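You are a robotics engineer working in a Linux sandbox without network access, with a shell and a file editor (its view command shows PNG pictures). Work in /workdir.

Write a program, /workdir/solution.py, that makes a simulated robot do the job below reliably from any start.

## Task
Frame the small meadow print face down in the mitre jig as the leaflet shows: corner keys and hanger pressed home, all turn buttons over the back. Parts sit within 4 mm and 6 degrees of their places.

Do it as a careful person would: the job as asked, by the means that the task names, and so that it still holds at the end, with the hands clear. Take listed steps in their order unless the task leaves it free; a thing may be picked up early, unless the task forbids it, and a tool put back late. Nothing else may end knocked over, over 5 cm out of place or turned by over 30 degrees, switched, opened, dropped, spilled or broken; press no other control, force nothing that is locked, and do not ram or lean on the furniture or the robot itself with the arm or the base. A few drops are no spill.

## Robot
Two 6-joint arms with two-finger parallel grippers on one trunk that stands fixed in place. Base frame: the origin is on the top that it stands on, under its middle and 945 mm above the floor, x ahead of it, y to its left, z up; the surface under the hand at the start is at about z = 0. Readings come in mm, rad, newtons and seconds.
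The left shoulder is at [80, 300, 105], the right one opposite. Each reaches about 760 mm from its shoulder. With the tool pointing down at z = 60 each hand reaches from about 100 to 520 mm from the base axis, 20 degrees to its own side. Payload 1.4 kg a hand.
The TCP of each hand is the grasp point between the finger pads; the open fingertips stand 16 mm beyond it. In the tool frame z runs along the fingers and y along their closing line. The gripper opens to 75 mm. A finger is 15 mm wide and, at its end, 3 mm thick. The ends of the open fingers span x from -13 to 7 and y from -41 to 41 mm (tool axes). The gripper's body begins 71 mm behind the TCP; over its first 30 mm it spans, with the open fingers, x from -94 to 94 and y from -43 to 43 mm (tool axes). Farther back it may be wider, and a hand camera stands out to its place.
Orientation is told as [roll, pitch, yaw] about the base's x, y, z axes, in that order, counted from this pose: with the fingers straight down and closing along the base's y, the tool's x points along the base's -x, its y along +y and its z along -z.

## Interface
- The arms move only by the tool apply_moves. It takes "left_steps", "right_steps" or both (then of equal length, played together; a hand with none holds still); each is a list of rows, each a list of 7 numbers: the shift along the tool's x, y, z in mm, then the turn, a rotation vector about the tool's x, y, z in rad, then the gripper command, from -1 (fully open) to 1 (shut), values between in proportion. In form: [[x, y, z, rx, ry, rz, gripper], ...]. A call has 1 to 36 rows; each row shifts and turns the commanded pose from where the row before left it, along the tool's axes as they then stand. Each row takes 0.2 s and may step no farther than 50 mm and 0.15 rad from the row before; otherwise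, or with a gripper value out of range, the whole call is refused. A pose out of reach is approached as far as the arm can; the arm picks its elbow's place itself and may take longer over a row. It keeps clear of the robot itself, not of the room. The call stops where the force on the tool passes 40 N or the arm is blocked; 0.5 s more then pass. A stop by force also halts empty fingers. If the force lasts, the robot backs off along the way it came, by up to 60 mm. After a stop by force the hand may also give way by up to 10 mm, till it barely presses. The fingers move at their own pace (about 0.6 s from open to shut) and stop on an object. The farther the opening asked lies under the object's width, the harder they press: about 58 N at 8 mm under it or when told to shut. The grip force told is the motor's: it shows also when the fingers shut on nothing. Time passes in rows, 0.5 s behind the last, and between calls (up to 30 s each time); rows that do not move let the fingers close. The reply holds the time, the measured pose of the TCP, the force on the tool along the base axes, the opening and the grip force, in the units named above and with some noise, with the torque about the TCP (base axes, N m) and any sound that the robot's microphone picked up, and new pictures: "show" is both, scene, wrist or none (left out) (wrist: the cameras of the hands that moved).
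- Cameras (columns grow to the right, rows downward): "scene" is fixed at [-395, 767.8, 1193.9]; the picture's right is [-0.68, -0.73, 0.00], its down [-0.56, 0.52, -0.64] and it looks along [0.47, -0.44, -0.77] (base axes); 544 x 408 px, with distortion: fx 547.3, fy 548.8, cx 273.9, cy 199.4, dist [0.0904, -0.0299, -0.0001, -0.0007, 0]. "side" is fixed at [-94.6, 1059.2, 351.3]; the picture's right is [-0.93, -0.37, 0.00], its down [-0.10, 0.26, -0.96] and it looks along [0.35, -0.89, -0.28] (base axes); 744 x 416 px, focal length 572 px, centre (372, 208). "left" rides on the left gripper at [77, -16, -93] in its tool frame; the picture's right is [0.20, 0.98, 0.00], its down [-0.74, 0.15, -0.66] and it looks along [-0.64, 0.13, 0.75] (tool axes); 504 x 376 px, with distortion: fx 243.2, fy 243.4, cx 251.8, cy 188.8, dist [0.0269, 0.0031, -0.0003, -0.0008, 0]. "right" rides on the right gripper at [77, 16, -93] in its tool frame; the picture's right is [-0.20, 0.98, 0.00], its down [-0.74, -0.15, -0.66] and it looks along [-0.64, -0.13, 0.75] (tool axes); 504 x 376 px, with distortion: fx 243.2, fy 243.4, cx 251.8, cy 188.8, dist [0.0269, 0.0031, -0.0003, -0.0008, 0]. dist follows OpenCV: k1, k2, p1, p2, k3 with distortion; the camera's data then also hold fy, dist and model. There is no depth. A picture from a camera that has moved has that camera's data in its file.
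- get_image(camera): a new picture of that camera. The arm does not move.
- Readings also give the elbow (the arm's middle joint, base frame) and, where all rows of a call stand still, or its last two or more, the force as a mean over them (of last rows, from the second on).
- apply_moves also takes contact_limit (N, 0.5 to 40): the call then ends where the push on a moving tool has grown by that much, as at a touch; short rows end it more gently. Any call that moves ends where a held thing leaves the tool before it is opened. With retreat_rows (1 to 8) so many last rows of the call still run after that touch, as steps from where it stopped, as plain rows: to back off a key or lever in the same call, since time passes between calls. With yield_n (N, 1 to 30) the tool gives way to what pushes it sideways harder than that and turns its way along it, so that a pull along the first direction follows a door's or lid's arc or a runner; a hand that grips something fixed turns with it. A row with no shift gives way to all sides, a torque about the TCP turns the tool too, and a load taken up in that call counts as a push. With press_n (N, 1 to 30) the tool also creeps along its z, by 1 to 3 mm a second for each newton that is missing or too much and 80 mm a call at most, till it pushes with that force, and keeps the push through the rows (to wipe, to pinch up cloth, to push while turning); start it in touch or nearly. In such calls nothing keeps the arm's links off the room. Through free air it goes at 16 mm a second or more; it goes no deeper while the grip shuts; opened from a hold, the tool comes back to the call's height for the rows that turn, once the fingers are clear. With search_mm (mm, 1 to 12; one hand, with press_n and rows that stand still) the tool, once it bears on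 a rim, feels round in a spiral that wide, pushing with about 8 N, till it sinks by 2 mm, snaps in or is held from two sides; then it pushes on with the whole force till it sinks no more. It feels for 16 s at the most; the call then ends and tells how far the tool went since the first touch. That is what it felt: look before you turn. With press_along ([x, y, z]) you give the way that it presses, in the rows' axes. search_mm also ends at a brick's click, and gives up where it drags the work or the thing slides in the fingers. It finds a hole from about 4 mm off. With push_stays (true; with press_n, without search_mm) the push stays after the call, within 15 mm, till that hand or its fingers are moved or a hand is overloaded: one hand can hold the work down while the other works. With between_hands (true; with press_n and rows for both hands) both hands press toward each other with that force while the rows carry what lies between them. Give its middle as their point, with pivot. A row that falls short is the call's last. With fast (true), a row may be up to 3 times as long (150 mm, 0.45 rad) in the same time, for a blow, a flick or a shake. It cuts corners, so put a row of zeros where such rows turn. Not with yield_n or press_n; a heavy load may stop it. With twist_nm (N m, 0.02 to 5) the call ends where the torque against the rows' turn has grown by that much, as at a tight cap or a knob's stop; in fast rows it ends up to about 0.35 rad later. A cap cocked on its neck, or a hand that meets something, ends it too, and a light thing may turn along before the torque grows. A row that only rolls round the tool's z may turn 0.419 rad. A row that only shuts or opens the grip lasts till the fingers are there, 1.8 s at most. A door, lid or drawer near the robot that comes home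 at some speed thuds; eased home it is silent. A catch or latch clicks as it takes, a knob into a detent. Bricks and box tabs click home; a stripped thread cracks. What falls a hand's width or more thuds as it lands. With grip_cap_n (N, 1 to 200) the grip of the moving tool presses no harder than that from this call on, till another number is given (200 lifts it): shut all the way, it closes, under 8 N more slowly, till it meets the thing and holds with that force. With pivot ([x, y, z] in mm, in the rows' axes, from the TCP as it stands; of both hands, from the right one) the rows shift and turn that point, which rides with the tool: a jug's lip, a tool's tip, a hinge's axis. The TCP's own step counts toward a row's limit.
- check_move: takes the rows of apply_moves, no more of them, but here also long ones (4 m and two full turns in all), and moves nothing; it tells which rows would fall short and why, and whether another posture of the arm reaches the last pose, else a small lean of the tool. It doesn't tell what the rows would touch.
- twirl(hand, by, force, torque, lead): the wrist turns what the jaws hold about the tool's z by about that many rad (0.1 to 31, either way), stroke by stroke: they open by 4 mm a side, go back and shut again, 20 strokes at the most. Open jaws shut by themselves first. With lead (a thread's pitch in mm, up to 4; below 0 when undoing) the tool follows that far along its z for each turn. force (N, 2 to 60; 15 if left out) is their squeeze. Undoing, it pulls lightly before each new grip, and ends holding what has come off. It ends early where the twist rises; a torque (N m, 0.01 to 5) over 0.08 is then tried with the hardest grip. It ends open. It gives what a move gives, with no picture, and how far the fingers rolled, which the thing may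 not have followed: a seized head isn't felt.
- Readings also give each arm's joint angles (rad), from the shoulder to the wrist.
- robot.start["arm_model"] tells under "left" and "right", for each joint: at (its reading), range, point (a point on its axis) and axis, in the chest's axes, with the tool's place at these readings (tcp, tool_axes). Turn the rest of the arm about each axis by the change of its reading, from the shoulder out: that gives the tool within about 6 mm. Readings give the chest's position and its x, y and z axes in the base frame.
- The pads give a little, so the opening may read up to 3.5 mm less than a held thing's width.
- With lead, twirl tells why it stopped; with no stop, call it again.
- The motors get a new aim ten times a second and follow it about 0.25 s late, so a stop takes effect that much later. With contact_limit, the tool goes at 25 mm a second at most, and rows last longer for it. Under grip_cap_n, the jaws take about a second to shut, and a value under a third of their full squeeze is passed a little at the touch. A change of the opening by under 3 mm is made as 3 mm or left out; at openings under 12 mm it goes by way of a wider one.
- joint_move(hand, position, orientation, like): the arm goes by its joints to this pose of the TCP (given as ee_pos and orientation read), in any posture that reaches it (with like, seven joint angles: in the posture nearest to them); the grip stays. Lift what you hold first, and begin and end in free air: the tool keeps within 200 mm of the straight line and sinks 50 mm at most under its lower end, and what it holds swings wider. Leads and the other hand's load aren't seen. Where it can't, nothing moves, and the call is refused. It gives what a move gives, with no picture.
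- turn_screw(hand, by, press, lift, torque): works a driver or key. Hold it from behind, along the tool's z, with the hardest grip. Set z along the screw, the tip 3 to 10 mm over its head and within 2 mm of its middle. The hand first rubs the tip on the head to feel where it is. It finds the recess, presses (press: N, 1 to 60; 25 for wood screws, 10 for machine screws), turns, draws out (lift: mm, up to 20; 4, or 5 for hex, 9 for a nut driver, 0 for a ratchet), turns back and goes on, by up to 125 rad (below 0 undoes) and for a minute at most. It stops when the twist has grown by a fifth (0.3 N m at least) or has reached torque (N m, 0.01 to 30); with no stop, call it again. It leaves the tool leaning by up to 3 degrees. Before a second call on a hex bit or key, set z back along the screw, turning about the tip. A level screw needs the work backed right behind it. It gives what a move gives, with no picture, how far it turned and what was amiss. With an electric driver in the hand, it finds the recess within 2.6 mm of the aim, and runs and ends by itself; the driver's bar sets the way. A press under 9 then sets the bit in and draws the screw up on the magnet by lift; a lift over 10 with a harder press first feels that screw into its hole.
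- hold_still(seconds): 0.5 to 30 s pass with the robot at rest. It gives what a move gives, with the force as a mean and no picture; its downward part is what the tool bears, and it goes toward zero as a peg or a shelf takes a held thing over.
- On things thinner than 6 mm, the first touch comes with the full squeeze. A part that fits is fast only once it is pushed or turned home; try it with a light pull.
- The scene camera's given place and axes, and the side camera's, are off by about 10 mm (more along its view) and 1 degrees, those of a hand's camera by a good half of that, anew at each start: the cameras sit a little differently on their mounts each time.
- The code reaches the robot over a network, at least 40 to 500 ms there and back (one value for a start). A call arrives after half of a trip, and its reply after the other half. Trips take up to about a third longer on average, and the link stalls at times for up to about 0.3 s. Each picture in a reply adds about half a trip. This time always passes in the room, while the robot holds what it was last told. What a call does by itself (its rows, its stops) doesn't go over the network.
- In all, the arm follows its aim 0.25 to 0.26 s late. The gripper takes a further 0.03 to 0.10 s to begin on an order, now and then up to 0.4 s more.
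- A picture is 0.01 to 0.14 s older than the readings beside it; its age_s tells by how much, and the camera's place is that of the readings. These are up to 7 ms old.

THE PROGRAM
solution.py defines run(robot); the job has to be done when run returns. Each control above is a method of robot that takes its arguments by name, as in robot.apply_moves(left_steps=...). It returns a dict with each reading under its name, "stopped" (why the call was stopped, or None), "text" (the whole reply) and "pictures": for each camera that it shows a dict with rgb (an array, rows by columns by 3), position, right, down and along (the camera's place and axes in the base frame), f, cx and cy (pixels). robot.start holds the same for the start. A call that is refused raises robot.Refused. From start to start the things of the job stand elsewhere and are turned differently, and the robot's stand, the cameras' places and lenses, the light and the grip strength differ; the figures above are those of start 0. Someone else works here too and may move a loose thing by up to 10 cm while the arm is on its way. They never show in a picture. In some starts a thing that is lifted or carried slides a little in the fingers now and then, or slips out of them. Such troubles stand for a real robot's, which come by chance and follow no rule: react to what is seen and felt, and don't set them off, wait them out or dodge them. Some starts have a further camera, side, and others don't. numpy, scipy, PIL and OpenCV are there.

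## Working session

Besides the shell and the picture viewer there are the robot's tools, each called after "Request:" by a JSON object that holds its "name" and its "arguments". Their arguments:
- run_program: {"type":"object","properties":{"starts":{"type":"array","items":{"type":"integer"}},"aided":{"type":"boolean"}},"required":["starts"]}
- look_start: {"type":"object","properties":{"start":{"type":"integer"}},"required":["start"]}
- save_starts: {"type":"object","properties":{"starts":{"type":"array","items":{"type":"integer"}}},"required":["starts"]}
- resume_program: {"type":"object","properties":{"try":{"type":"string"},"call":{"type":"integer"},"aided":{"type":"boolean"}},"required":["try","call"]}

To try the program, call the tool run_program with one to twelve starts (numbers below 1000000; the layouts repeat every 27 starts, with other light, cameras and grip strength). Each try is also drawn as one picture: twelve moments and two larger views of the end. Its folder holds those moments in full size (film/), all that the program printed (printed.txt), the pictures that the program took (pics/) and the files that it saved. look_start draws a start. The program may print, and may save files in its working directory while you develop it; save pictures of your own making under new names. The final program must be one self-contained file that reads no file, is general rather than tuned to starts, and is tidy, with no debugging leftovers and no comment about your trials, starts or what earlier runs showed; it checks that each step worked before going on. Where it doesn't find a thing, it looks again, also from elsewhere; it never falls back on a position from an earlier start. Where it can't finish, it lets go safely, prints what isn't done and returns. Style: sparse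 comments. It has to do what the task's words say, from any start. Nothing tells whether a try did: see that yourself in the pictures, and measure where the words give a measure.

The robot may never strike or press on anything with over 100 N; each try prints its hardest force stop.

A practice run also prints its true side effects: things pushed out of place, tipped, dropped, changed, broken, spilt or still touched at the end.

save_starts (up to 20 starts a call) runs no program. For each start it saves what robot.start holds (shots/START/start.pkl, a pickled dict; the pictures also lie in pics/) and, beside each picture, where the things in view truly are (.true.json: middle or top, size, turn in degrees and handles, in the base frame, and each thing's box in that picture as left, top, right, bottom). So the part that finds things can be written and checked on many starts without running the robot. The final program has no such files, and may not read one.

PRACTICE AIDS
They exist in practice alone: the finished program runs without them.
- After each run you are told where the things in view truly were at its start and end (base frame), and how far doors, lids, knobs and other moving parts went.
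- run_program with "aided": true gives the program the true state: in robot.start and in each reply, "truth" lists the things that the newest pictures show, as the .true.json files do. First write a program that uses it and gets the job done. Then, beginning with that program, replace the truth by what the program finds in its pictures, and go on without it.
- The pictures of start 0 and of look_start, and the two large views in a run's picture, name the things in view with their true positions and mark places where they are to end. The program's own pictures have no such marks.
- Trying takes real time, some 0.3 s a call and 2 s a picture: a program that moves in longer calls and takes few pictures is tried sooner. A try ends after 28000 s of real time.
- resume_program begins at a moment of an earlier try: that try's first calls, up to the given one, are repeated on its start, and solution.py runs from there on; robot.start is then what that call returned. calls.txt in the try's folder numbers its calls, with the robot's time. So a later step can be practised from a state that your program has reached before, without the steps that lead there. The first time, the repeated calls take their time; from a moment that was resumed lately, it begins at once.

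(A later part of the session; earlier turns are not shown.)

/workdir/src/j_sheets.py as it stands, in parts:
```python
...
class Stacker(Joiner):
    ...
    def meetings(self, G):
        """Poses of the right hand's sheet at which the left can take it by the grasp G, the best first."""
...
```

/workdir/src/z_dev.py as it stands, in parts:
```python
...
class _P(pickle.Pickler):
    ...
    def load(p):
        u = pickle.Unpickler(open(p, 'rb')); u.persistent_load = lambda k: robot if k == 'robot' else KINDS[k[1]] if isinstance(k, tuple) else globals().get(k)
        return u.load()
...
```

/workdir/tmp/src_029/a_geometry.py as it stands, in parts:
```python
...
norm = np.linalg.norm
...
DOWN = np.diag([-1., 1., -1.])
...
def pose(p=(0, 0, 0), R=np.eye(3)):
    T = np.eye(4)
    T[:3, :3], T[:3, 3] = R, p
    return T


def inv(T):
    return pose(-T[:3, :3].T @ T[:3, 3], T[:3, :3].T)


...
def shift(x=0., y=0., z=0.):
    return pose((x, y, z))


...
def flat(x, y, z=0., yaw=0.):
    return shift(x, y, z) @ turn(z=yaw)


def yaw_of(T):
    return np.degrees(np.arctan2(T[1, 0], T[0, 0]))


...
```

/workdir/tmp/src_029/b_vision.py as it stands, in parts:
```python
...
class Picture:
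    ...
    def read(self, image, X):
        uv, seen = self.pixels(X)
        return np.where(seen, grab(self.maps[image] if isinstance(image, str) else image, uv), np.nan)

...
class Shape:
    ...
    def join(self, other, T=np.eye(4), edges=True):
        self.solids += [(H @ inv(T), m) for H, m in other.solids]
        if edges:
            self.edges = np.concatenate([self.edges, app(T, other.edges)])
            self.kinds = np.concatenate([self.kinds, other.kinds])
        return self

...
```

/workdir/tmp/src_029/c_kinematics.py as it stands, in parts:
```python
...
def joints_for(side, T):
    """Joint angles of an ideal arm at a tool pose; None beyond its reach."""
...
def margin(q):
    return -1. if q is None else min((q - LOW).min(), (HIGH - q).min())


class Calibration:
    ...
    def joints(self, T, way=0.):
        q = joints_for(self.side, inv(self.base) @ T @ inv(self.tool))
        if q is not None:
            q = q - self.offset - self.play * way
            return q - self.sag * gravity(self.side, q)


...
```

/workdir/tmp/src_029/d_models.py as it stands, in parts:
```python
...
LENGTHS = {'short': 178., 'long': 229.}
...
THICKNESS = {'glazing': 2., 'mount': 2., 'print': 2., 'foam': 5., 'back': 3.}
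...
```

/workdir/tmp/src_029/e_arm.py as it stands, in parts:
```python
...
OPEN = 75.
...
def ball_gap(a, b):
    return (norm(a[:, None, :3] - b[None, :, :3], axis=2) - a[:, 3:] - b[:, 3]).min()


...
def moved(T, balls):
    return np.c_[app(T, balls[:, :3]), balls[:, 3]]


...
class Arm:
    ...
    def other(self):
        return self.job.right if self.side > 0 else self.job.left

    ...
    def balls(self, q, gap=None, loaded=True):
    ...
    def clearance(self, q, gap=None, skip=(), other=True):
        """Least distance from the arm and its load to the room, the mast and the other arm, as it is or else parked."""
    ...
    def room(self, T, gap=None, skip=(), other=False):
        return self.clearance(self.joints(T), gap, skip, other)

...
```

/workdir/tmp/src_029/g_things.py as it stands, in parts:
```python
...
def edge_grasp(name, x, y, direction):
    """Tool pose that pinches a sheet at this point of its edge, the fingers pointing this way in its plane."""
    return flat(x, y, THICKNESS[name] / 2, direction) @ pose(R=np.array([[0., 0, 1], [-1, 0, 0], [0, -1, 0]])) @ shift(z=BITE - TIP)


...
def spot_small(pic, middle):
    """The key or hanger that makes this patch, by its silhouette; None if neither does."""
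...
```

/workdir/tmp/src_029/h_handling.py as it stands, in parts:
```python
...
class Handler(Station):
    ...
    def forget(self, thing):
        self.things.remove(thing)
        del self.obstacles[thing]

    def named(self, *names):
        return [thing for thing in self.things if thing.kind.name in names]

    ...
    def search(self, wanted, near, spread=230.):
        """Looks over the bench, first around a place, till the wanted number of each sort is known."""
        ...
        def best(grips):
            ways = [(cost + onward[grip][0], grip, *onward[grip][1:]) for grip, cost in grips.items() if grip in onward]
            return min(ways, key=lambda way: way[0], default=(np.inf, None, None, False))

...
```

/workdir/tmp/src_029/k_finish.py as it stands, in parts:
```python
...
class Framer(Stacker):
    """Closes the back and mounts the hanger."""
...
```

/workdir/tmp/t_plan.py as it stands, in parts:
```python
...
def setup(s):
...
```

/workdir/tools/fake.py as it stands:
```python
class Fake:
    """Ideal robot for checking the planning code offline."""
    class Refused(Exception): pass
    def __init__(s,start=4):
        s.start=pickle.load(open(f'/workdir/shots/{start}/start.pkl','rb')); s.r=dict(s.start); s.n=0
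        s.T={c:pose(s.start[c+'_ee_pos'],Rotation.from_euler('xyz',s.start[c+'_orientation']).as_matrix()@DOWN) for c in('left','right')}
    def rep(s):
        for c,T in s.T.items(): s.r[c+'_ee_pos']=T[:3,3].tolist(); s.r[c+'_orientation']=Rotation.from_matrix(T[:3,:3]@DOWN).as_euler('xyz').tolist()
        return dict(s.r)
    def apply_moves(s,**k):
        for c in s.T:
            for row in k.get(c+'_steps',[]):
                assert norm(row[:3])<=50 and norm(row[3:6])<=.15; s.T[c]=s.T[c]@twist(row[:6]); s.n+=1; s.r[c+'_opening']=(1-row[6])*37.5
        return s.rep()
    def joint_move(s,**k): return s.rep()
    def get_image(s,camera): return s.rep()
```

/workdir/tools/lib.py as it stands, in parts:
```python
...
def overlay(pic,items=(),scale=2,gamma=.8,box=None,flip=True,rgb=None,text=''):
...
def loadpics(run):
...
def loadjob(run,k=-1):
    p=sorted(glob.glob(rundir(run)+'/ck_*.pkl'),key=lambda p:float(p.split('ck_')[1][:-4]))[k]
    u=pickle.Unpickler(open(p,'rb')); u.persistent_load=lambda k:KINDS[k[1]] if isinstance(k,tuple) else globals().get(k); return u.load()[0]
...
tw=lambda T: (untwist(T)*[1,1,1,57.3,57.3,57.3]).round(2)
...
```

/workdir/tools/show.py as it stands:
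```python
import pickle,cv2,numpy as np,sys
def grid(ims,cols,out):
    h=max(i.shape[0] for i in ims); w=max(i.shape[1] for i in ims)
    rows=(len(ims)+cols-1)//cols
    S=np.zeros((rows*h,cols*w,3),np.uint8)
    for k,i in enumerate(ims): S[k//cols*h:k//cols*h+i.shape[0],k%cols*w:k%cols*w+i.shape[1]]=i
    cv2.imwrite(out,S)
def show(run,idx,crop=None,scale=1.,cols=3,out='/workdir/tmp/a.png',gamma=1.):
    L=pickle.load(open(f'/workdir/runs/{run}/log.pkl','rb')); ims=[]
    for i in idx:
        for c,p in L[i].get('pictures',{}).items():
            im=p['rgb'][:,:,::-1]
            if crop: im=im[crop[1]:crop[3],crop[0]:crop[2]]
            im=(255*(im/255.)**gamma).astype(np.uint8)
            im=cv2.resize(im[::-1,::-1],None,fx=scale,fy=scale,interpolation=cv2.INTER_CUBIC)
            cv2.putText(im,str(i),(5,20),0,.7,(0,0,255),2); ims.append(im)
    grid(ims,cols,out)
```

Request:
{"name": "run_program", "arguments": {"starts": [6], "aided": true}}

```text
start 6: the program ran to its end; ended at 155 s after 330 calls; force stops 0; side effects: none; picture: runs/033_start6/film.png
truly, at the start (base frame, mm): long walnut moulding middle [283.0, 121.0, 11.0], turned 14.0 degrees; short walnut moulding middle [338.0, 303.0, 11.0], turned -8.0 degrees; long walnut moulding middle [386.0, 377.0, 11.0], turned 0.0 degrees; short walnut moulding middle [333.0, 213.0, 11.0], turned -4.0 degrees; acrylic glazing middle [412.0, -379.0, 70.0], turned -11.0 degrees; window mount middle [398.0, -450.0, 70.0], turned -11.0 degrees; small meadow print middle [418.0, -344.0, 70.0], turned -11.0 degrees; foam filler sheet middle [404.0, -416.0, 70.0], turned -11.0 degrees; hardboard back middle [390.0, -488.0, 70.0], turned -11.0 degrees; dovetail key middle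 [447.0, -548.0, 8.0], turned 168.0 degrees; dovetail key middle [309.0, -275.0, 8.0], turned 74.0 degrees; dovetail key middle [395.0, -582.0, 8.0], turned 137.0 degrees; press-on hanger middle [260.0, -268.0, 5.0], turned -104.0 degrees; third turn button middle [348.0, 303.0, 26.0], turned to 0.0 degrees (shut 0.0, open 110.0); fifth turn button middle [435.0, 379.0, 26.0], turned to 0.0 degrees (shut 0.0, open 110.0); fourth turn button middle [356.0, 379.0, 26.0], turned to 0.0 degrees (shut 0.0, open 110.0)
truly, at the end (base frame, mm): long walnut moulding middle [283.0, 121.0, 11.0], turned 14.0 degrees; short walnut moulding middle [338.0, 303.0, 11.0], turned -8.0 degrees; long walnut moulding middle [386.0, 377.0, 11.0], turned 0.0 degrees; short walnut moulding middle [333.0, 213.0, 11.0], turned -4.0 degrees; acrylic glazing middle [412.0, -379.0, 70.0], turned -11.0 degrees; window mount middle [398.0, -450.0, 70.0], turned -11.0 degrees; small meadow print middle [418.0, -344.0, 70.0], turned -11.0 degrees; foam filler sheet middle [404.0, -416.0, 70.0], turned -11.0 degrees; hardboard back middle [390.0, -488.0, 70.0], turned -11.0 degrees; dovetail key middle [447.0, -548.0, 8.0], turned 168.0 degrees; dovetail key middle [309.0, -275.0, 8.0], turned 74.0 degrees; dovetail key middle [395.0, -582.0, 8.0], turned 137.0 degrees; press-on hanger middle [260.0, -268.0, 5.0], turned -104.0 degrees; fourth turn button middle [356.0, 379.0, 26.0], turned to 0.0 degrees (shut 0.0, open 110.0); wave print middle [293.0, 585.0, 21.0], turned -90.0 degrees; third turn button middle [348.0, 303.0, 26.0], turned to 0.0 degrees (shut 0.0, open 110.0)
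truly, parts that move: third turn button turns from 0 (shut) to 110 (open) degrees: 0 at the start, 0 to 0 on the way, 0 at the end; fifth turn button turns from 0 (shut) to 110 (open) degrees: 0 at the start, 0 to 0 on the way, 0 at the end; fourth turn button turns from 0 (shut) to 110 (open) degrees: 0 at the start, 0 to 0 on the way, 0 at the end; sixth turn button turns from 0 (shut) to 110 (open) degrees: 0 at the start, 0 to 0 on the way, 0 at the end; second turn button turns from 0 (shut) to 110 (open) degrees: 0 at the start, 0 to 0 on the way, 0 at the end
```

```bash
cd /workdir && tail -3 runs/033_start6/log.txt | cut -c1-250; python - <<'E'
import pickle
o=pickle.load(open('runs/033_start6/probe.pkl','rb'))
print(len(o))
for x in o[:5]: print(x[2][:700]); print('--')
E
```

```text
[10 p0] END real 148.1 cpu 27.83
320
every row is in reach
--
right hand would fall short: row 20, 23, 25, 27, 30, 31, 33 (row 20: the arm would meet the robot's body; short by 3.0 mm and 0.0 rad; no clear posture reaches the last pose from here)
--
right hand would fall short: row 13, 14, 15, 16, 17, 18, 19, 20, 21, 22, 23, 24, 25, 26, 27, 28, 29, 30, 31, 32, 33, 34 (row 13: the arm would meet the robot's body; short by 5.0 mm and 0.0 rad; no clear posture reaches the last pose from here)
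--
every row is in reach
--
right hand would fall short: row 16, 17, 18, 19, 20, 21, 22, 23, 24, 25, 26, 27, 28, 29, 30, 31, 32, 33, 34 (row 16: the arm would meet the robot's body; short by 4.0 mm and 0.0 rad; no clear posture reaches the last pose from here)
--
```

```bash
cd /workdir && cat > tmp/v3.py <<'E'
exec(open('/workdir/tools/lib.py').read()); exec(open('/workdir/tools/fake.py').read())
import re
o=pickle.load(open('runs/033_start6/probe.pkl','rb')); j=Framer(Fake(6))
rows=[]
for side,path,text in o:
    a=j.left if side>0 else j.right
    m=re.search(r'\(row (\d+): ([^;]*);',text)
    k=int(m[1]) if m else len(path)-1
    q=joints_for(side,path[k])
    if q is None: continue
    B=a.balls(q,OPEN,False); B=moved(inv(a.cal.base),B)
    base=np.array([(60,300*side,*b) for b in ((15,46),(55,46),(105,60))])
    d=norm(B[:-14,None,:3]-base[None,:,:3],axis=2)-B[:-14,3:]-base[:,3]; i=np.unravel_index(d.argmin(),d.shape)
    mast=norm(B[:,:2],axis=1)-B[:,3]-65
    rows.append((m[2][-14:] if m else 'none',side,k,round(d.min()),int(i[0])-len(B),int(i[1]),round(mast.min()),int(mast.argmin())-len(B),round(margin(q),2),round(ball_gap(B[:-14],B[-5:])),path[k][:3,3].round()))
print(Counter(r[0] for r in rows))
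body=[r for r in rows if 'body' in r[0]]
for kind,sel in ('base',lambda r:r[3]<r[6]),('mast',lambda r:r[3]>=r[6]):
    g={}
    for r in body:
        if sel(r): g.setdefault((r[4],r[5]) if kind=='base' else r[7],[]).append(r[3] if kind=='base' else r[6])
    for k in sorted(g): print(kind,k,sorted(g[k]))
    print('none',sorted((r[3] if kind=='base' else r[6]) for r in rows if r[0]=='none' and sel(r)))
E
python tmp/v3.py
```

```text
Counter({"e robot's body": 271, 'none': 48, ' the shoulder)': 1})
base (-98, 2) [3]
base (-85, 2) [14]
base (-79, 2) [3, 3, 7]
base (-78, 2) [3, 3]
base (-75, 2) [-1, 3, 4]
base (-74, 2) [-1, 0, 2, 5, 9, 29]
base (-73, 2) [-5, -3, 2, 3, 4, 5, 5, 5, 7, 8, 13]
base (-71, 2) [-9, 1, 4, 6]
base (-70, 2) [-1, 1, 3, 3, 6, 6, 6, 8, 13, 14, 17, 29, 29, 30, 30, 30, 30, 31]
base (-68, 2) [3, 3, 4]
base (-67, 2) [4, 28]
base (-66, 2) [8, 12, 28, 30]
base (-65, 2) [7, 13, 30]
base (-64, 2) [11]
base (-63, 2) [25]
base (-55, 0) [-13, -12, 29]
base (-45, 2) [13]
base (-40, 0) [5]
base (-40, 2) [7, 7]
base (-36, 2) [0, 1, 3, 4, 4, 4, 5, 5]
base (-35, 2) [-7, -1, 2, 3, 3, 3, 4]
base (-34, 2) [-5, -3, 18, 29, 29]
base (-32, 2) [3, 7, 11, 29, 30]
base (-31, 2) [-8, -5, -5, -2, 1, 2, 3, 3, 3, 4, 5, 5, 5, 6, 6, 6, 7, 7, 7, 8, 11, 11, 13, 14, 19, 25, 28, 29, 29]
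base (-29, 2) [8, 9, 28]
base (-28, 2) [8, 9, 18, 23, 25]
base (-27, 2) [7, 23, 27]
base (-26, 2) [30, 30]
base (-25, 2) [7, 30]
base (-19, 2) [-8, -2, -2, 28, 28, 28, 28]
base (-18, 2) [-8, -5, 7]
base (-16, 0) [30]
base (-16, 1) [3, 4, 30]
base (-16, 2) [-16, -16, -15, -13, -12, -11, -11, -9, -9, -8, -7, -7, -6, -6, -6, -6, -6, -5, -5, -3, -3, -2, -2, -1, 0, 0, 0, 1, 1, 2, 2, 2, 2, 2, 2, 2, 2, 3, 3, 3, 3, 3, 4, 4, 4, 5, 5, 5, 5, 7, 7, 7, 7, 8, 9, 10, 11, 11, 11, 11, 12, 12, 12, 12, 12, 13, 13, 16, 21, 28, 28, 29, 29, 31]
base (-15, 2) [-7, -1]
none [-21, -17, -13, -10, -5, 35, 38]
mast -73 [-31, -28]
mast -71 [-22]
mast -70 [-36, -34, -31, -30, -28]
mast -68 [-31, -25]
mast -66 [-20]
mast -65 [-32]
mast -64 [-41]
mast -63 [-41, -39, -34, -33, -30, -19]
mast -55 [-34]
mast -26 [-32]
mast -24 [-32]
mast -23 [-41]
mast -22 [-47, -39, -37, -29, -22]
mast -16 [-43, -38, -38, -37, -36, -35, -35, -28, -17]
mast -13 [-50, -46, -37]
mast -12 [27]
mast -10 [-41]
none [-66, -57, -54, -52, -50, -50, -50, -49, -49, -48, -48, -48, -47, -47, -47, -47, -46, -45, -45, -45, -44, -44, -43, -42, -41, -40, -40, -39, -39, -35, -34, -34, -32, -30, -28, -1, 5, 5, 15, 20, 40]
```

```bash
cd /workdir && cat >> tmp/v3.py <<'E'
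print()
for r in body:
    if r[3]<r[6] and r[3]>11: print(r[1:])
E
python tmp/v3.py | tail -62
```

```text
(-1, 8, 28, -16, 2, 216, -1, np.float64(0.22), -2, array([  81., -400.,   45.]))
(-1, 8, 30, -16, 0, 93, -6, np.float64(0.11), 37, array([ 241., -412.,   15.]))
(-1, 12, 17, -70, 2, 108, -22, np.float64(0.32), 14, array([ 153., -202.,   15.]))
(-1, 8, 30, -16, 1, 34, -6, np.float64(0.12), 32, array([  89., -514.,   25.]))
(-1, 13, 16, -16, 2, 212, -6, np.float64(0.26), -9, array([ 116., -392.,   45.]))
(-1, 10, 23, -28, 2, 91, -6, np.float64(0.34), 18, array([ 121., -430.,   45.]))
(-1, 9, 25, -31, 2, 154, -6, np.float64(0.45), 21, array([ 151., -378.,   25.]))
(-1, 12, 19, -31, 2, 139, -6, np.float64(0.33), 19, array([ 190., -346.,   15.]))
(-1, 8, 28, -19, 2, 84, -6, np.float64(0.18), 25, array([ 132., -438.,   15.]))
(-1, 8, 29, -34, 2, 191, -6, np.float64(0.33), 24, array([  92., -428.,   45.]))
(-1, 14, 13, -73, 2, 170, -6, np.float64(0.35), 9, array([ 116., -413.,   45.]))
(-1, 8, 28, -19, 2, 180, -16, np.float64(0.08), 26, array([ 225., -311.,   15.]))
(-1, 9, 25, -28, 2, 122, -6, np.float64(0.36), 21, array([ 139., -420.,   15.]))
(-1, 14, 12, -16, 2, 99, -6, np.float64(0.33), 9, array([ 190., -453.,   25.]))
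(-1, 8, 28, -29, 2, 117, -6, np.float64(0.38), 25, array([ 143., -425.,   25.]))
(-1, 14, 12, -16, 2, 168, -70, np.float64(0.2), 11, array([ 229., -191.,   25.]))
(-1, 8, 28, -19, 2, 101, -13, np.float64(0.17), 25, array([ 184., -200.,   15.]))
(-1, 8, 29, -31, 2, 174, -6, np.float64(0.38), 29, array([ 106., -446.,   25.]))
(-1, 8, 28, -66, 2, 69, -24, np.float64(0.27), 23, array([ 130., -167.,   25.]))
(-1, 8, 29, -16, 2, 77, -6, np.float64(0.23), 27, array([ 103., -512.,   15.]))
(-1, 8, 30, -26, 2, 125, -6, np.float64(0.27), 28, array([ 216., -332.,   15.]))
(-1, 13, 13, -16, 2, 79, -6, np.float64(0.39), 8, array([ 136., -492.,   45.]))
(-1, 14, 13, -65, 2, 65, -13, np.float64(0.14), 11, array([ 141., -200.,   90.]))
(-1, 14, 12, -66, 2, 181, -6, np.float64(0.13), 9, array([ 161., -370.,   90.]))
(-1, 8, 30, -70, 2, 137, -6, np.float64(0.42), 26, array([  93., -446.,   25.]))
(-1, 13, 14, -70, 2, 119, -22, np.float64(0.34), 12, array([ 172., -230.,   15.]))
(-1, 8, 31, -16, 2, 94, -6, np.float64(0.29), 28, array([ 162., -483.,   15.]))
(-1, 8, 30, -25, 2, 114, -6, np.float64(0.35), 26, array([  86., -463.,   25.]))
(-1, 14, 12, -16, 2, 76, -63, np.float64(0.31), -6, array([ 134., -205.,   45.]))
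(-1, 14, 13, -16, 2, 101, -6, np.float64(0.34), 10, array([  80., -497.,   15.]))
(-1, 8, 30, -70, 2, 90, -6, np.float64(0.28), 28, array([ 185., -393.,   15.]))
(-1, 8, 31, -70, 2, 101, -22, np.float64(0.25), 29, array([ 134., -163.,   15.]))
(-1, 14, 13, -45, 2, 54, -6, np.float64(0.11), 8, array([ 137., -400.,   90.]))
(-1, 8, 29, -32, 2, 177, -6, np.float64(0.43), 24, array([  88., -420.,   25.]))
(-1, 13, 13, -70, 2, 87, -6, np.float64(0.31), 8, array([ 122., -424.,   45.]))
(-1, 8, 28, -19, 2, 143, -6, np.float64(0.17), 25, array([ 158., -425.,   15.]))
(-1, 8, 28, -31, 2, 98, -6, np.float64(0.35), 25, array([  99., -451.,   25.]))
(-1, 8, 28, -67, 2, 142, -6, np.float64(0.35), 26, array([  94., -449.,   25.]))
(-1, 8, 29, -34, 2, 172, -6, np.float64(0.34), 24, array([  93., -421.,   45.]))
(-1, 12, 18, -28, 2, 101, -6, np.float64(0.37), 13, array([ 154., -401.,   25.]))
(-1, 8, 30, -26, 2, 122, -6, np.float64(0.3), 27, array([ 212., -348.,   15.]))
(-1, 8, 29, -70, 2, 73, -22, np.float64(0.36), 25, array([ 124., -161.,   25.]))
(-1, 8, 30, -65, 2, 76, -13, np.float64(0.31), 27, array([ 194., -203.,   25.]))
(-1, 14, 13, -31, 2, 150, -16, np.float64(0.25), 18, array([ 147., -197.,   15.]))
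(-1, 14, 12, -16, 2, 146, -6, np.float64(0.19), 10, array([ 260., -354.,   45.]))
(-1, 12, 18, -34, 2, 108, -16, np.float64(0.34), 14, array([ 126., -186.,   45.]))
(-1, 14, 14, -85, 2, 63, -13, np.float64(0.12), 9, array([ 123., -191.,   90.]))
(-1, 10, 23, -27, 2, 120, -6, np.float64(0.32), 20, array([ 209., -333.,   25.]))
(-1, 8, 30, -32, 2, 200, -6, np.float64(0.34), 26, array([  79., -437.,   25.]))
(-1, 8, 29, -70, 2, 83, -6, np.float64(0.25), 29, array([ 163., -417.,   15.]))
(-1, 9, 25, -63, 2, 53, -24, np.float64(0.11), 21, array([ 130., -157.,   25.]))
(-1, 8, 29, -31, 2, 194, -6, np.float64(0.39), 29, array([ 148., -418.,   15.]))
(-1, 8, 30, -66, 2, 133, -6, np.float64(0.33), 27, array([ 101., -454.,   25.]))
(-1, 8, 29, -55, 0, 216, -1, np.float64(0.35), 26, array([ 102., -400.,   25.]))
(1, 14, 12, -16, 2, 190, -31, np.float64(0.2), 10, array([249., 215.,  45.]))
(1, 8, 27, -27, 2, 103, -6, np.float64(0.23), 23, array([ 86., 445.,  45.]))
(1, 8, 29, -74, 2, 95, -34, np.float64(0.26), 25, array([ 93., 194.,  45.]))
(1, 8, 30, -70, 2, 108, -6, np.float64(0.38), 25, array([104., 440.,  15.]))
(1, 8, 28, -16, 2, 104, -28, np.float64(0.22), 1, array([100., 216.,  45.]))
(1, 8, 29, -16, 2, 95, -24, np.float64(0.09), -10, array([106., 226.,  90.]))
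(1, 11, 21, -16, 2, 213, -6, np.float64(0.45), 20, array([114., 411.,  15.]))
(1, 8, 30, -70, 2, 155, -6, np.float64(0.44), 26, array([150., 400.,  15.]))
```

```bash
cd /workdir && cat > tmp/v4.py <<'E'
exec(open('/workdir/tools/lib.py').read()); exec(open('/workdir/tools/fake.py').read())
import re
o=pickle.load(open('runs/033_start6/probe.pkl','rb')); j=Framer(Fake(6))
n=0
for side,path,text in o:
    m=re.search(r'\(row (\d+): ([^;]*);',text)
    if m and int(m[1])<=10:
        n+=1
        if n<14: print(text[:260])
E
python tmp/v4.py
```

```text
right hand would fall short: row 8, 9, 10, 11, 12, 13, 14, 15, 16, 17, 18, 19, 20, 21, 22, 23, 24, 25, 26, 27, 28, 29, 30, 31, 32, 33, 34 (row 8: the arm would meet the robot's body; short by 31.0 mm and 0.227 rad; no clear posture reaches the last pose from h
right hand would fall short: row 8, 12, 14, 15, 17, 20, 21, 23, 25, 28, 30, 33 (row 8: the arm would meet the robot's body; short by 9.0 mm and 0.017 rad; no clear posture reaches the last pose from here; it does with the tool turned by [0.349, 0.297, 0.244] r
right hand would fall short: row 8, 9, 10, 11, 12, 13, 14, 15, 16, 17, 18, 19, 20, 21, 22, 23, 24, 25, 26, 27, 28, 29, 30, 31, 32, 33, 34 (row 8: the arm would meet the robot's body; short by 42.0 mm and 0.14 rad; no clear posture reaches the last pose from he
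right hand would fall short: row 10, 11, 12, 13, 14, 15, 16, 17, 18, 19, 20, 21, 22, 23, 24, 25, 26, 27, 28, 29, 30, 31, 32, 33, 34 (row 10: the arm would meet the robot's body; short by 5.0 mm and 0.0 rad; no clear posture reaches the last pose from here)
right hand would fall short: row 9, 10, 11, 12, 13, 14, 15, 16, 17, 18, 19, 20, 21, 22, 23, 24, 25, 26, 27, 28, 29, 30, 31, 32, 33, 34 (row 9: the arm would meet the robot's body; short by 5.0 mm and 0.017 rad; no clear posture reaches the last pose from here)
right hand would fall short: row 8, 9, 10, 11, 12, 13, 14, 15, 16, 17, 18, 19, 20, 21, 22, 23, 24, 25, 26, 27, 28, 29, 30, 31, 32, 33, 34 (row 8: the arm would meet the robot's body; short by 14.0 mm and 0.07 rad; no clear posture reaches the last pose from he
right hand would fall short: row 8, 9, 10, 11, 12, 13, 14, 15, 16, 17, 18, 19, 20, 21, 22, 23, 24, 25, 26, 27, 28, 29, 30, 31, 32, 33, 34 (row 8: the arm would meet the robot's body; short by 24.0 mm and 0.297 rad; no clear posture reaches the last pose from h
right hand would fall short: row 8, 9, 12, 14, 15, 17, 20, 23, 25, 27, 30, 33 (row 8: the arm would meet the robot's body; short by 15.0 mm and 0.035 rad; no clear posture reaches the last pose from here)
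right hand would fall short: row 9, 10, 11, 12, 13, 14, 15, 16, 17, 18, 19, 20, 21, 22, 23, 24, 25, 26, 27, 28, 29, 30, 31, 32, 33, 34 (row 9: the arm would meet the robot's body; short by 4.0 mm and 0.017 rad; no clear posture reaches the last pose from here)
right hand would fall short: row 9, 10, 11, 12, 13, 14, 15, 16, 17, 18, 19, 20, 21, 22, 23, 24, 25, 26, 27, 28, 29, 30, 31, 32, 33, 34 (row 9: the arm would meet the robot's body; short by 3.0 mm and 0.0 rad; no clear posture reaches the last pose from here)
right hand would fall short: row 8, 9, 10, 11, 12, 13, 14, 15, 16, 17, 18, 19, 20, 21, 22, 23, 24, 25, 26, 27, 28, 29, 30, 31, 32, 33, 34 (row 8: the arm would meet the robot's body; short by 12.0 mm and 0.14 rad; no clear posture reaches the last pose from he
right hand would fall short: row 8, 9, 12, 14, 15, 16, 17, 22, 23, 25, 27, 30, 31 (row 8: the arm would meet the robot's body; short by 13.0 mm and 0.035 rad; no clear posture reaches the last pose from here)
right hand would fall short: row 8, 9, 10, 11, 12, 13, 14, 15, 16, 17, 18, 19, 20, 21, 22, 23, 24, 25, 26, 27, 28, 29, 30, 31, 32, 33, 34 (row 8: the arm would meet the robot's body; short by 20.0 mm and 0.297 rad; no clear posture reaches the last pose from h
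```

```bash
cd /workdir && rm -f tmp/a.png; cat > tmp/v5.py <<'E'
exec(open('/workdir/tools/lib.py').read())
job=loadjob('029_start11'); P=loadpics('029_start11')
T=flat(96,-261,0,0)
p=P[66]; th=spot_small(p,np.array([96,-261,7.])); print(th and (th.kind.name,tw(th.T)))
thing=th; a=job.left
res=[]
for i,(c,G) in enumerate(thing.kind.grasps):
    for a in job.arms:
        q=a.joints(thing.T@G)
        if margin(q)>0:
            B=a.balls(q,34)
            base=np.array([(60,-300,*b) for b in ((15,46),(55,46),(105,60))])
            res.append((a.name,i,round(margin(q),2),round(margin(a.joints(shift(z=22)@thing.T@G)),2),round(a.clearance(q,34,('low','bench'),False)),round(ball_gap(B,a.other.parked_balls)),round(ball_gap(B,base)),round(yaw_of(thing.T@G@pose(R=DOWN))),round(np.degrees(np.arccos(-(thing.T@G)[2,2])))))
for r in res: print(r)
grid([overlay(P[i],scale=1.5,text=i) for i in (66,69)],2,'/workdir/tmp/a.png')
E
python tmp/v5.py
```

```text
('key', array([  95.83, -261.12,    0.  ,    0.  ,    0.  ,  162.57]))
('left', 3, np.float64(0.67), np.float64(0.61), -58, -23, -31, -107, 35)
('right', 5, np.float64(0.27), np.float64(0.21), -47, 347, -88, 73, 0)
('right', 6, np.float64(0.24), np.float64(0.17), -52, 382, -88, 73, 10)
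('right', 7, np.float64(0.12), np.float64(0.07), -65, 419, -90, 73, 22)
('right', 9, np.float64(0.32), np.float64(0.22), -50, 318, -87, 73, 10)
('right', 10, np.float64(0.1), np.float64(0.02), -54, 349, -85, 163, 0)
('right', 14, np.float64(0.16), np.float64(0.1), -51, 328, -82, 163, 20)
('right', 15, np.float64(0.02), np.float64(-0.05), -67, 361, -85, -179, 0)
('left', 27, np.float64(0.1), np.float64(-0.12), -48, -13, -25, -143, 35)
('left', 28, np.float64(0.54), np.float64(0.48), -24, 11, -2, -143, 50)
('left', 32, np.float64(0.5), np.float64(0.42), -51, -16, -24, -125, 35)
('left', 33, np.float64(0.85), np.float64(0.85), -21, 14, -2, -125, 50)
('left', 37, np.float64(0.68), np.float64(0.61), -57, -22, -32, -107, 35)
('left', 38, np.float64(0.99), np.float64(0.99), -29, 6, -8, -107, 50)
('right', 39, np.float64(0.07), np.float64(-0.04), -74, 257, -85, -107, 20)
('right', 40, np.float64(0.04), np.float64(-0.03), -69, 396, -90, -89, 0)
('left', 42, np.float64(0.74), np.float64(0.68), -62, -27, -36, -89, 35)
('left', 43, np.float64(0.92), np.float64(0.92), -37, -2, -15, -89, 50)
('right', 44, np.float64(0.16), np.float64(0.05), -68, 296, -87, -89, 20)
('right', 45, np.float64(0.11), np.float64(0.03), -55, 389, -90, -71, 0)
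('left', 47, np.float64(0.71), np.float64(0.65), -65, -30, -37, -71, 35)
('left', 48, np.float64(0.84), np.float64(0.84), -47, -12, -22, -71, 50)
('right', 49, np.float64(0.21), np.float64(0.11), -54, 340, -88, -71, 20)
('right', 50, np.float64(0.18), np.float64(0.09), -54, 390, -90, -53, 0)
('right', 51, np.float64(0.05), np.float64(-0.03), -52, 363, -88, -53, 18)
('left', 52, np.float64(0.58), np.float64(0.5), -85, -50, -40, -53, 35)
('left', 53, np.float64(0.78), np.float64(0.78), -60, -21, -28, -53, 50)
('right', 54, np.float64(0.25), np.float64(0.16), -40, 376, -89, -53, 20)
('right', 55, np.float64(0.23), np.float64(0.14), -50, 399, -90, -35, 0)
('right', 56, np.float64(0.08), np.float64(0.01), -49, 368, -88, -35, 18)
('left', 57, np.float64(0.29), np.float64(0.17), -101, -66, -47, -35, 35)
('left', 58, np.float64(0.7), np.float64(0.65), -79, -34, -36, -35, 50)
('right', 59, np.float64(0.3), np.float64(0.19), -27, 400, -90, -35, 20)
('right', 60, np.float64(0.25), np.float64(0.18), -44, 415, -90, -17, 0)
('right', 61, np.float64(0.12), np.float64(0.05), -58, 377, -88, -17, 18)
('right', 64, np.float64(0.32), np.float64(0.2), -15, 415, -90, -17, 20)
('right', 65, np.float64(0.26), np.float64(0.2), -37, 412, -90, 1, 0)
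('right', 66, np.float64(0.16), np.float64(0.1), -62, 384, -88, 1, 18)
('right', 69, np.float64(0.33), np.float64(0.21), -15, 421, -90, 1, 20)
('right', 70, np.float64(0.27), np.float64(0.22), -34, 398, -89, 19, 0)
('right', 71, np.float64(0.19), np.float64(0.14), -60, 390, -88, 19, 18)
('right', 74, np.float64(0.33), np.float64(0.22), -24, 407, -90, 19, 20)
('right', 75, np.float64(0.27), np.float64(0.23), -42, 380, -89, 37, 0)
('right', 76, np.float64(0.21), np.float64(0.16), -52, 398, -89, 37, 18)
('left', 79, np.float64(0.07), np.float64(0.07), -69, -34, -33, 37, 20)
('right', 79, np.float64(0.33), np.float64(0.22), -33, 370, -89, 37, 20)
('right', 80, np.float64(0.27), np.float64(0.23), -51, 362, -88, 55, 0)
('right', 81, np.float64(0.21), np.float64(0.15), -56, 407, -89, 55, 18)
('right', 84, np.float64(0.33), np.float64(0.22), -39, 334, -88, 55, 20)
('right', 85, np.float64(0.27), np.float64(0.22), -48, 347, -88, 73, 0)
('right', 86, np.float64(0.18), np.float64(0.12), -59, 412, -89, 73, 18)
('right', 89, np.float64(0.33), np.float64(0.22), -41, 297, -87, 73, 20)
('right', 90, np.float64(0.26), np.float64(0.2), -39, 337, -87, 91, 0)
('right', 91, np.float64(0.15), np.float64(0.08), -63, 414, -89, 91, 18)
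('right', 94, np.float64(0.32), np.float64(0.21), -39, 270, -86, 91, 20)
('right', 95, np.float64(0.25), np.float64(0.17), -42, 332, -86, 109, 0)
('right', 96, np.float64(0.11), np.float64(0.03), -59, 414, -90, 109, 18)
('right', 99, np.float64(0.32), np.float64(0.2), -33, 260, -85, 109, 20)
('right', 100, np.float64(0.22), np.float64(0.13), -49, 333, -86, 127, 0)
('right', 101, np.float64(0.07), np.float64(-0.01), -51, 412, -90, 127, 18)
('right', 104, np.float64(0.29), np.float64(0.18), -25, 267, -84, 127, 20)
('right', 105, np.float64(0.16), np.float64(0.08), -53, 339, -85, 145, 0)
('right', 109, np.float64(0.25), np.float64(0.15), -37, 291, -83, 145, 20)
```

View /workdir/tmp/a.png

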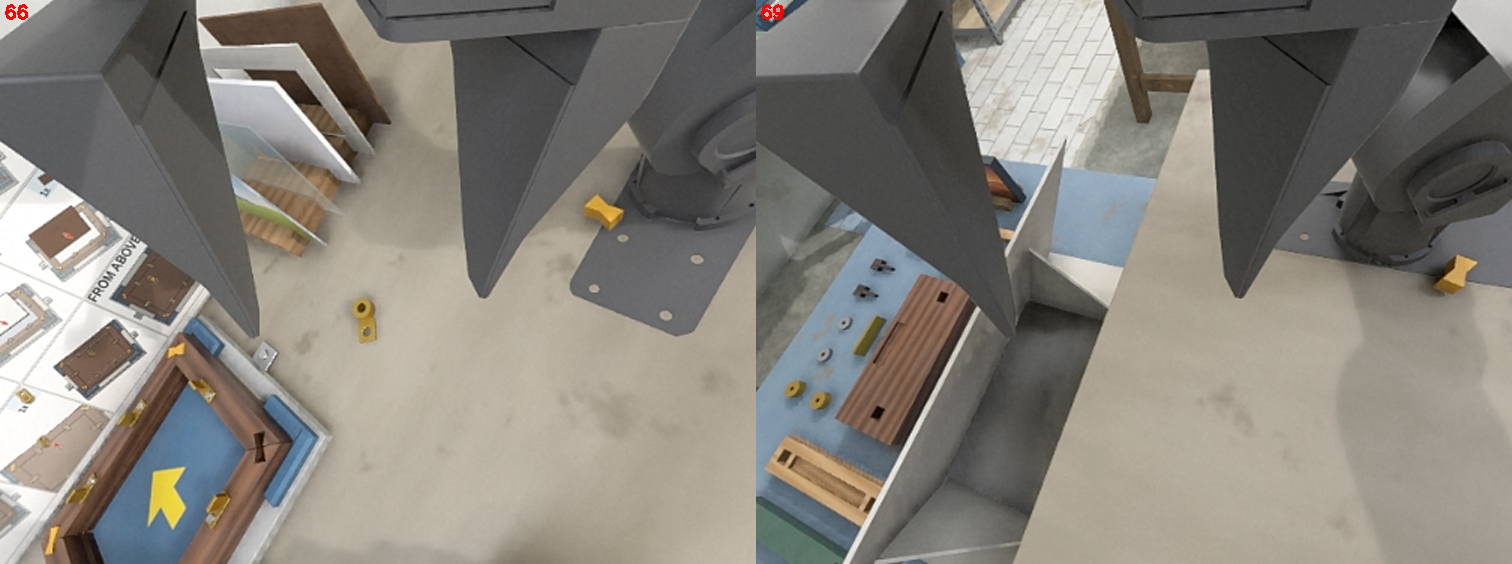

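```bash
cd /workdir && cat > tmp/t_rack.py <<'E'
__name__='x'; exec(open('/workdir/tmp/t_plan.py').read())
for s in [s for s in range(27) if s!=22]:
    j=setup(s)
    for t in j.named(*LENGTHS,'key'): j.forget(t)
    out=[]
    for name in THICKNESS:
        t=j.racked[name]; best=[]
        for i,(c,G) in enumerate(t.kind.grasps):
            m=min(margin(j.right.joints(shift(z=z)@t.T@G)) for z in (0,22,50))
            if m>0: best.append((round(min(m,.3),2),round(j.right.room(t.T@G,t.kind.width+14,(t,'low','bench'))),i))
        ok=[b for b in best if b[1]>1]
        out.append((len(ok),*map(float,max(ok,default=(0,0,-1))))); del j.racked[name]; j.forget(t)
    print(s,j.rack[:2,3].round(),round(yaw_of(j.rack)),' | '.join('%d %.2f %d g%d'%o for o in out))
E
python tmp/t_rack.py; grep -h " draw " runs/029_start*/log.txt | awk '{print $5}' | sort -n | uniq -c | tr '\n' ';'
```

```text
0 [ 465. -222.] -4 8 0.30 21 g13 | 9 0.30 19 g13 | 7 0.30 42 g14 | 8 0.30 52 g13 | 9 0.30 95 g14
1 [ 487. -446.] 15 8 0.30 21 g13 | 4 0.30 16 g14 | 8 0.30 53 g14 | 5 0.30 51 g14 | 2 0.20 77 g14
2 [ 475. -434.] 18 8 0.30 21 g8 | 5 0.30 16 g14 | 9 0.30 49 g14 | 7 0.30 51 g14 | 2 0.30 85 g14
3 [ 436. -260.] 0 9 0.30 21 g13 | 10 0.30 19 g13 | 9 0.30 55 g13 | 9 0.30 52 g13 | 9 0.30 96 g4
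4 [ 440. -422.] 0 9 0.30 21 g13 | 8 0.30 19 g13 | 9 0.30 47 g14 | 9 0.30 52 g13 | 8 0.30 96 g4
5 [ 448. -423.] -4 9 0.30 21 g13 | 8 0.30 19 g13 | 9 0.30 46 g14 | 9 0.30 52 g13 | 8 0.30 96 g4
6 [ 404. -416.] -11 11 0.30 21 g13 | 10 0.30 19 g13 | 11 0.30 55 g12 | 11 0.30 53 g12 | 9 0.30 96 g4
7 [ 506. -224.] -3 5 0.30 21 g13 | 7 0.30 19 g13 | 5 0.30 20 g14 | 5 0.30 52 g13 | 7 0.30 84 g14
8 [ 419. -426.] -3 10 0.30 21 g13 | 9 0.30 19 g13 | 10 0.30 55 g12 | 9 0.30 52 g13 | 9 0.30 96 g4
9 [ 460. -418.] -6 8 0.30 21 g13 | 8 0.30 19 g13 | 8 0.30 40 g14 | 8 0.30 52 g13 | 8 0.30 95 g14
10 [ 468. -240.] 0 8 0.30 21 g13 | 8 0.30 19 g13 | 8 0.30 54 g14 | 8 0.30 52 g13 | 9 0.30 95 g14
11 [ 399. -217.] 5 11 0.30 21 g13 | 11 0.30 19 g13 | 10 0.30 55 g8 | 11 0.30 53 g12 | 11 0.30 95 g4
12 [ 480. -215.] 6 8 0.30 21 g13 | 8 0.30 19 g13 | 6 0.30 30 g14 | 8 0.30 52 g13 | 8 0.30 95 g14
13 [ 424. -435.] -5 9 0.30 21 g13 | 9 0.30 19 g13 | 10 0.30 55 g12 | 9 0.30 52 g13 | 8 0.30 96 g4
14 [ 447. -215.] 2 9 0.30 21 g13 | 9 0.30 19 g13 | 8 0.30 38 g13 | 9 0.30 52 g13 | 9 0.30 95 g14
15 [ 482. -448.] 13 8 0.30 21 g13 | 5 0.30 16 g14 | 8 0.30 53 g14 | 5 0.30 51 g14 | 2 0.29 85 g14
16 [ 469. -254.] -2 8 0.30 21 g13 | 9 0.30 19 g13 | 8 0.30 55 g13 | 8 0.30 52 g13 | 9 0.30 95 g14
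17 [ 411. -421.] -5 10 0.30 21 g13 | 9 0.30 19 g13 | 11 0.30 55 g12 | 10 0.30 52 g13 | 9 0.30 96 g4
18 [ 404. -239.] 1 11 0.30 21 g13 | 11 0.30 19 g13 | 10 0.30 55 g8 | 11 0.30 53 g12 | 11 0.30 95 g4
19 [ 426. -436.] 12 9 0.30 21 g3 | 8 0.30 19 g13 | 11 0.30 54 g13 | 9 0.30 52 g8 | 7 0.30 96 g4
20 [ 489. -417.] 1 8 0.30 21 g13 | 5 0.30 19 g13 | 6 0.30 29 g14 | 7 0.30 52 g13 | 5 0.30 95 g14
21 [ 484. -417.] -5 8 0.30 21 g13 | 6 0.30 19 g13 | 8 0.30 28 g14 | 7 0.30 52 g13 | 5 0.30 95 g14
23 [ 483. -217.] 1 7 0.30 21 g13 | 8 0.30 19 g13 | 6 0.30 33 g14 | 8 0.30 52 g13 | 8 0.30 95 g14
24 [ 384. -485.] -17 10 0.30 21 g13 | 9 0.30 19 g13 | 10 0.30 55 g12 | 10 0.30 52 g13 | 9 0.30 96 g4
25 [ 458. -455.] -21 8 0.30 21 g13 | 8 0.30 19 g13 | 8 0.30 55 g13 | 8 0.30 52 g13 | 8 0.30 96 g4
26 [ 470. -248.] -21 8 0.30 21 g13 | 9 0.30 18 g13 | 5 0.30 54 g14 | 8 0.30 53 g3 | 9 0.30 96 g4
     17 7;      6 8;      1 9;      3 11;      3 12;      1 13;
```

```bash
cd /workdir && cat > tmp/t_rack2.py <<'E'
__name__='x'; exec(open('/workdir/tmp/t_plan.py').read())
j=setup(1); name='back'; t=j.racked[name]
for n in list(THICKNESS)[:4]: j.forget(j.racked[n])
j.obstacles.pop(t)
GL=edge_grasp(name,24,89,-82)
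for y in (-65,-35,-22,-10,5):
  row=[]
  for pitch in (22,30,38,46,54):
    G=edge_grasp(name,63.5,y,180+pitch)
    m=min(margin(j.right.joints(shift(z=z)@t.T@G)) for z in (0,22,50))
    j.right.hold=inv(G); j.right.load=t
    S=j.meetings(GL)
    g=ball_gap(j.right.balls(j.right.joints(S[0]@G),loaded=False),j.left.balls(j.left.joints(S[0]@GL),30)) if S else -99
    row.append('p%d m%.2f n%d gap%d'%(pitch,m,len(S),g))
  print(y,' | '.join(row))
E
python tmp/t_rack2.py; grep -E "handover" runs/029_start{1,7}/log.txt | cut -c1-160
```

```text
-65 p22 m-1.00 n237 gap72 | p30 m-1.00 n224 gap54 | p38 m-1.00 n207 gap38 | p46 m0.26 n199 gap23 | p54 m0.59 n152 gap8
-35 p22 m-1.00 n206 gap54 | p30 m-1.00 n179 gap38 | p38 m0.06 n156 gap22 | p46 m0.46 n133 gap6 | p54 m0.73 n103 gap-6
-22 p22 m-1.00 n195 gap46 | p30 m-1.00 n173 gap30 | p38 m0.20 n140 gap13 | p46 m0.53 n122 gap0 | p54 m0.78 n86 gap-13
-10 p22 m-1.00 n165 gap40 | p30 m-1.00 n160 gap23 | p38 m0.29 n111 gap7 | p46 m0.58 n100 gap-6 | p54 m0.82 n75 gap-17
5 p22 m-1.00 n155 gap30 | p30 m-0.06 n121 gap14 | p38 m0.34 n91 gap-1 | p46 m0.58 n70 gap-14 | p54 m0.82 n56 gap-11
runs/029_start1/log.txt:[429 p71] handover [np.float64(49.6), np.float64(49.6), np.float64(49.6)]
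runs/029_start1/log.txt:[481 p76] handover [np.float64(33.1), np.float64(33.1), np.float64(33.2)]
runs/029_start1/log.txt:[535 p81] handover [np.float64(55.2), np.float64(55.2), np.float64(55.3)]
runs/029_start1/log.txt:[587 p86] handover [np.float64(48.4), np.float64(48.4), np.float64(48.6)]
runs/029_start7/log.txt:[495 p77] handover [np.float64(48.3), np.float64(48.4), np.float64(48.5)]
runs/029_start7/log.txt:[552 p82] handover [np.float64(55.2), np.float64(55.2), np.float64(55.3)]
runs/029_start7/log.txt:[604 p87] handover [np.float64(40.4), np.float64(40.6), np.float64(40.6)]
runs/029_start7/log.txt:[656 p92] handover [np.float64(55.2), np.float64(55.3), np.float64(55.3)]
runs/029_start7/log.txt:[714 p97] handover [np.float64(55.2), np.float64(55.2), np.float64(55.3)]
```

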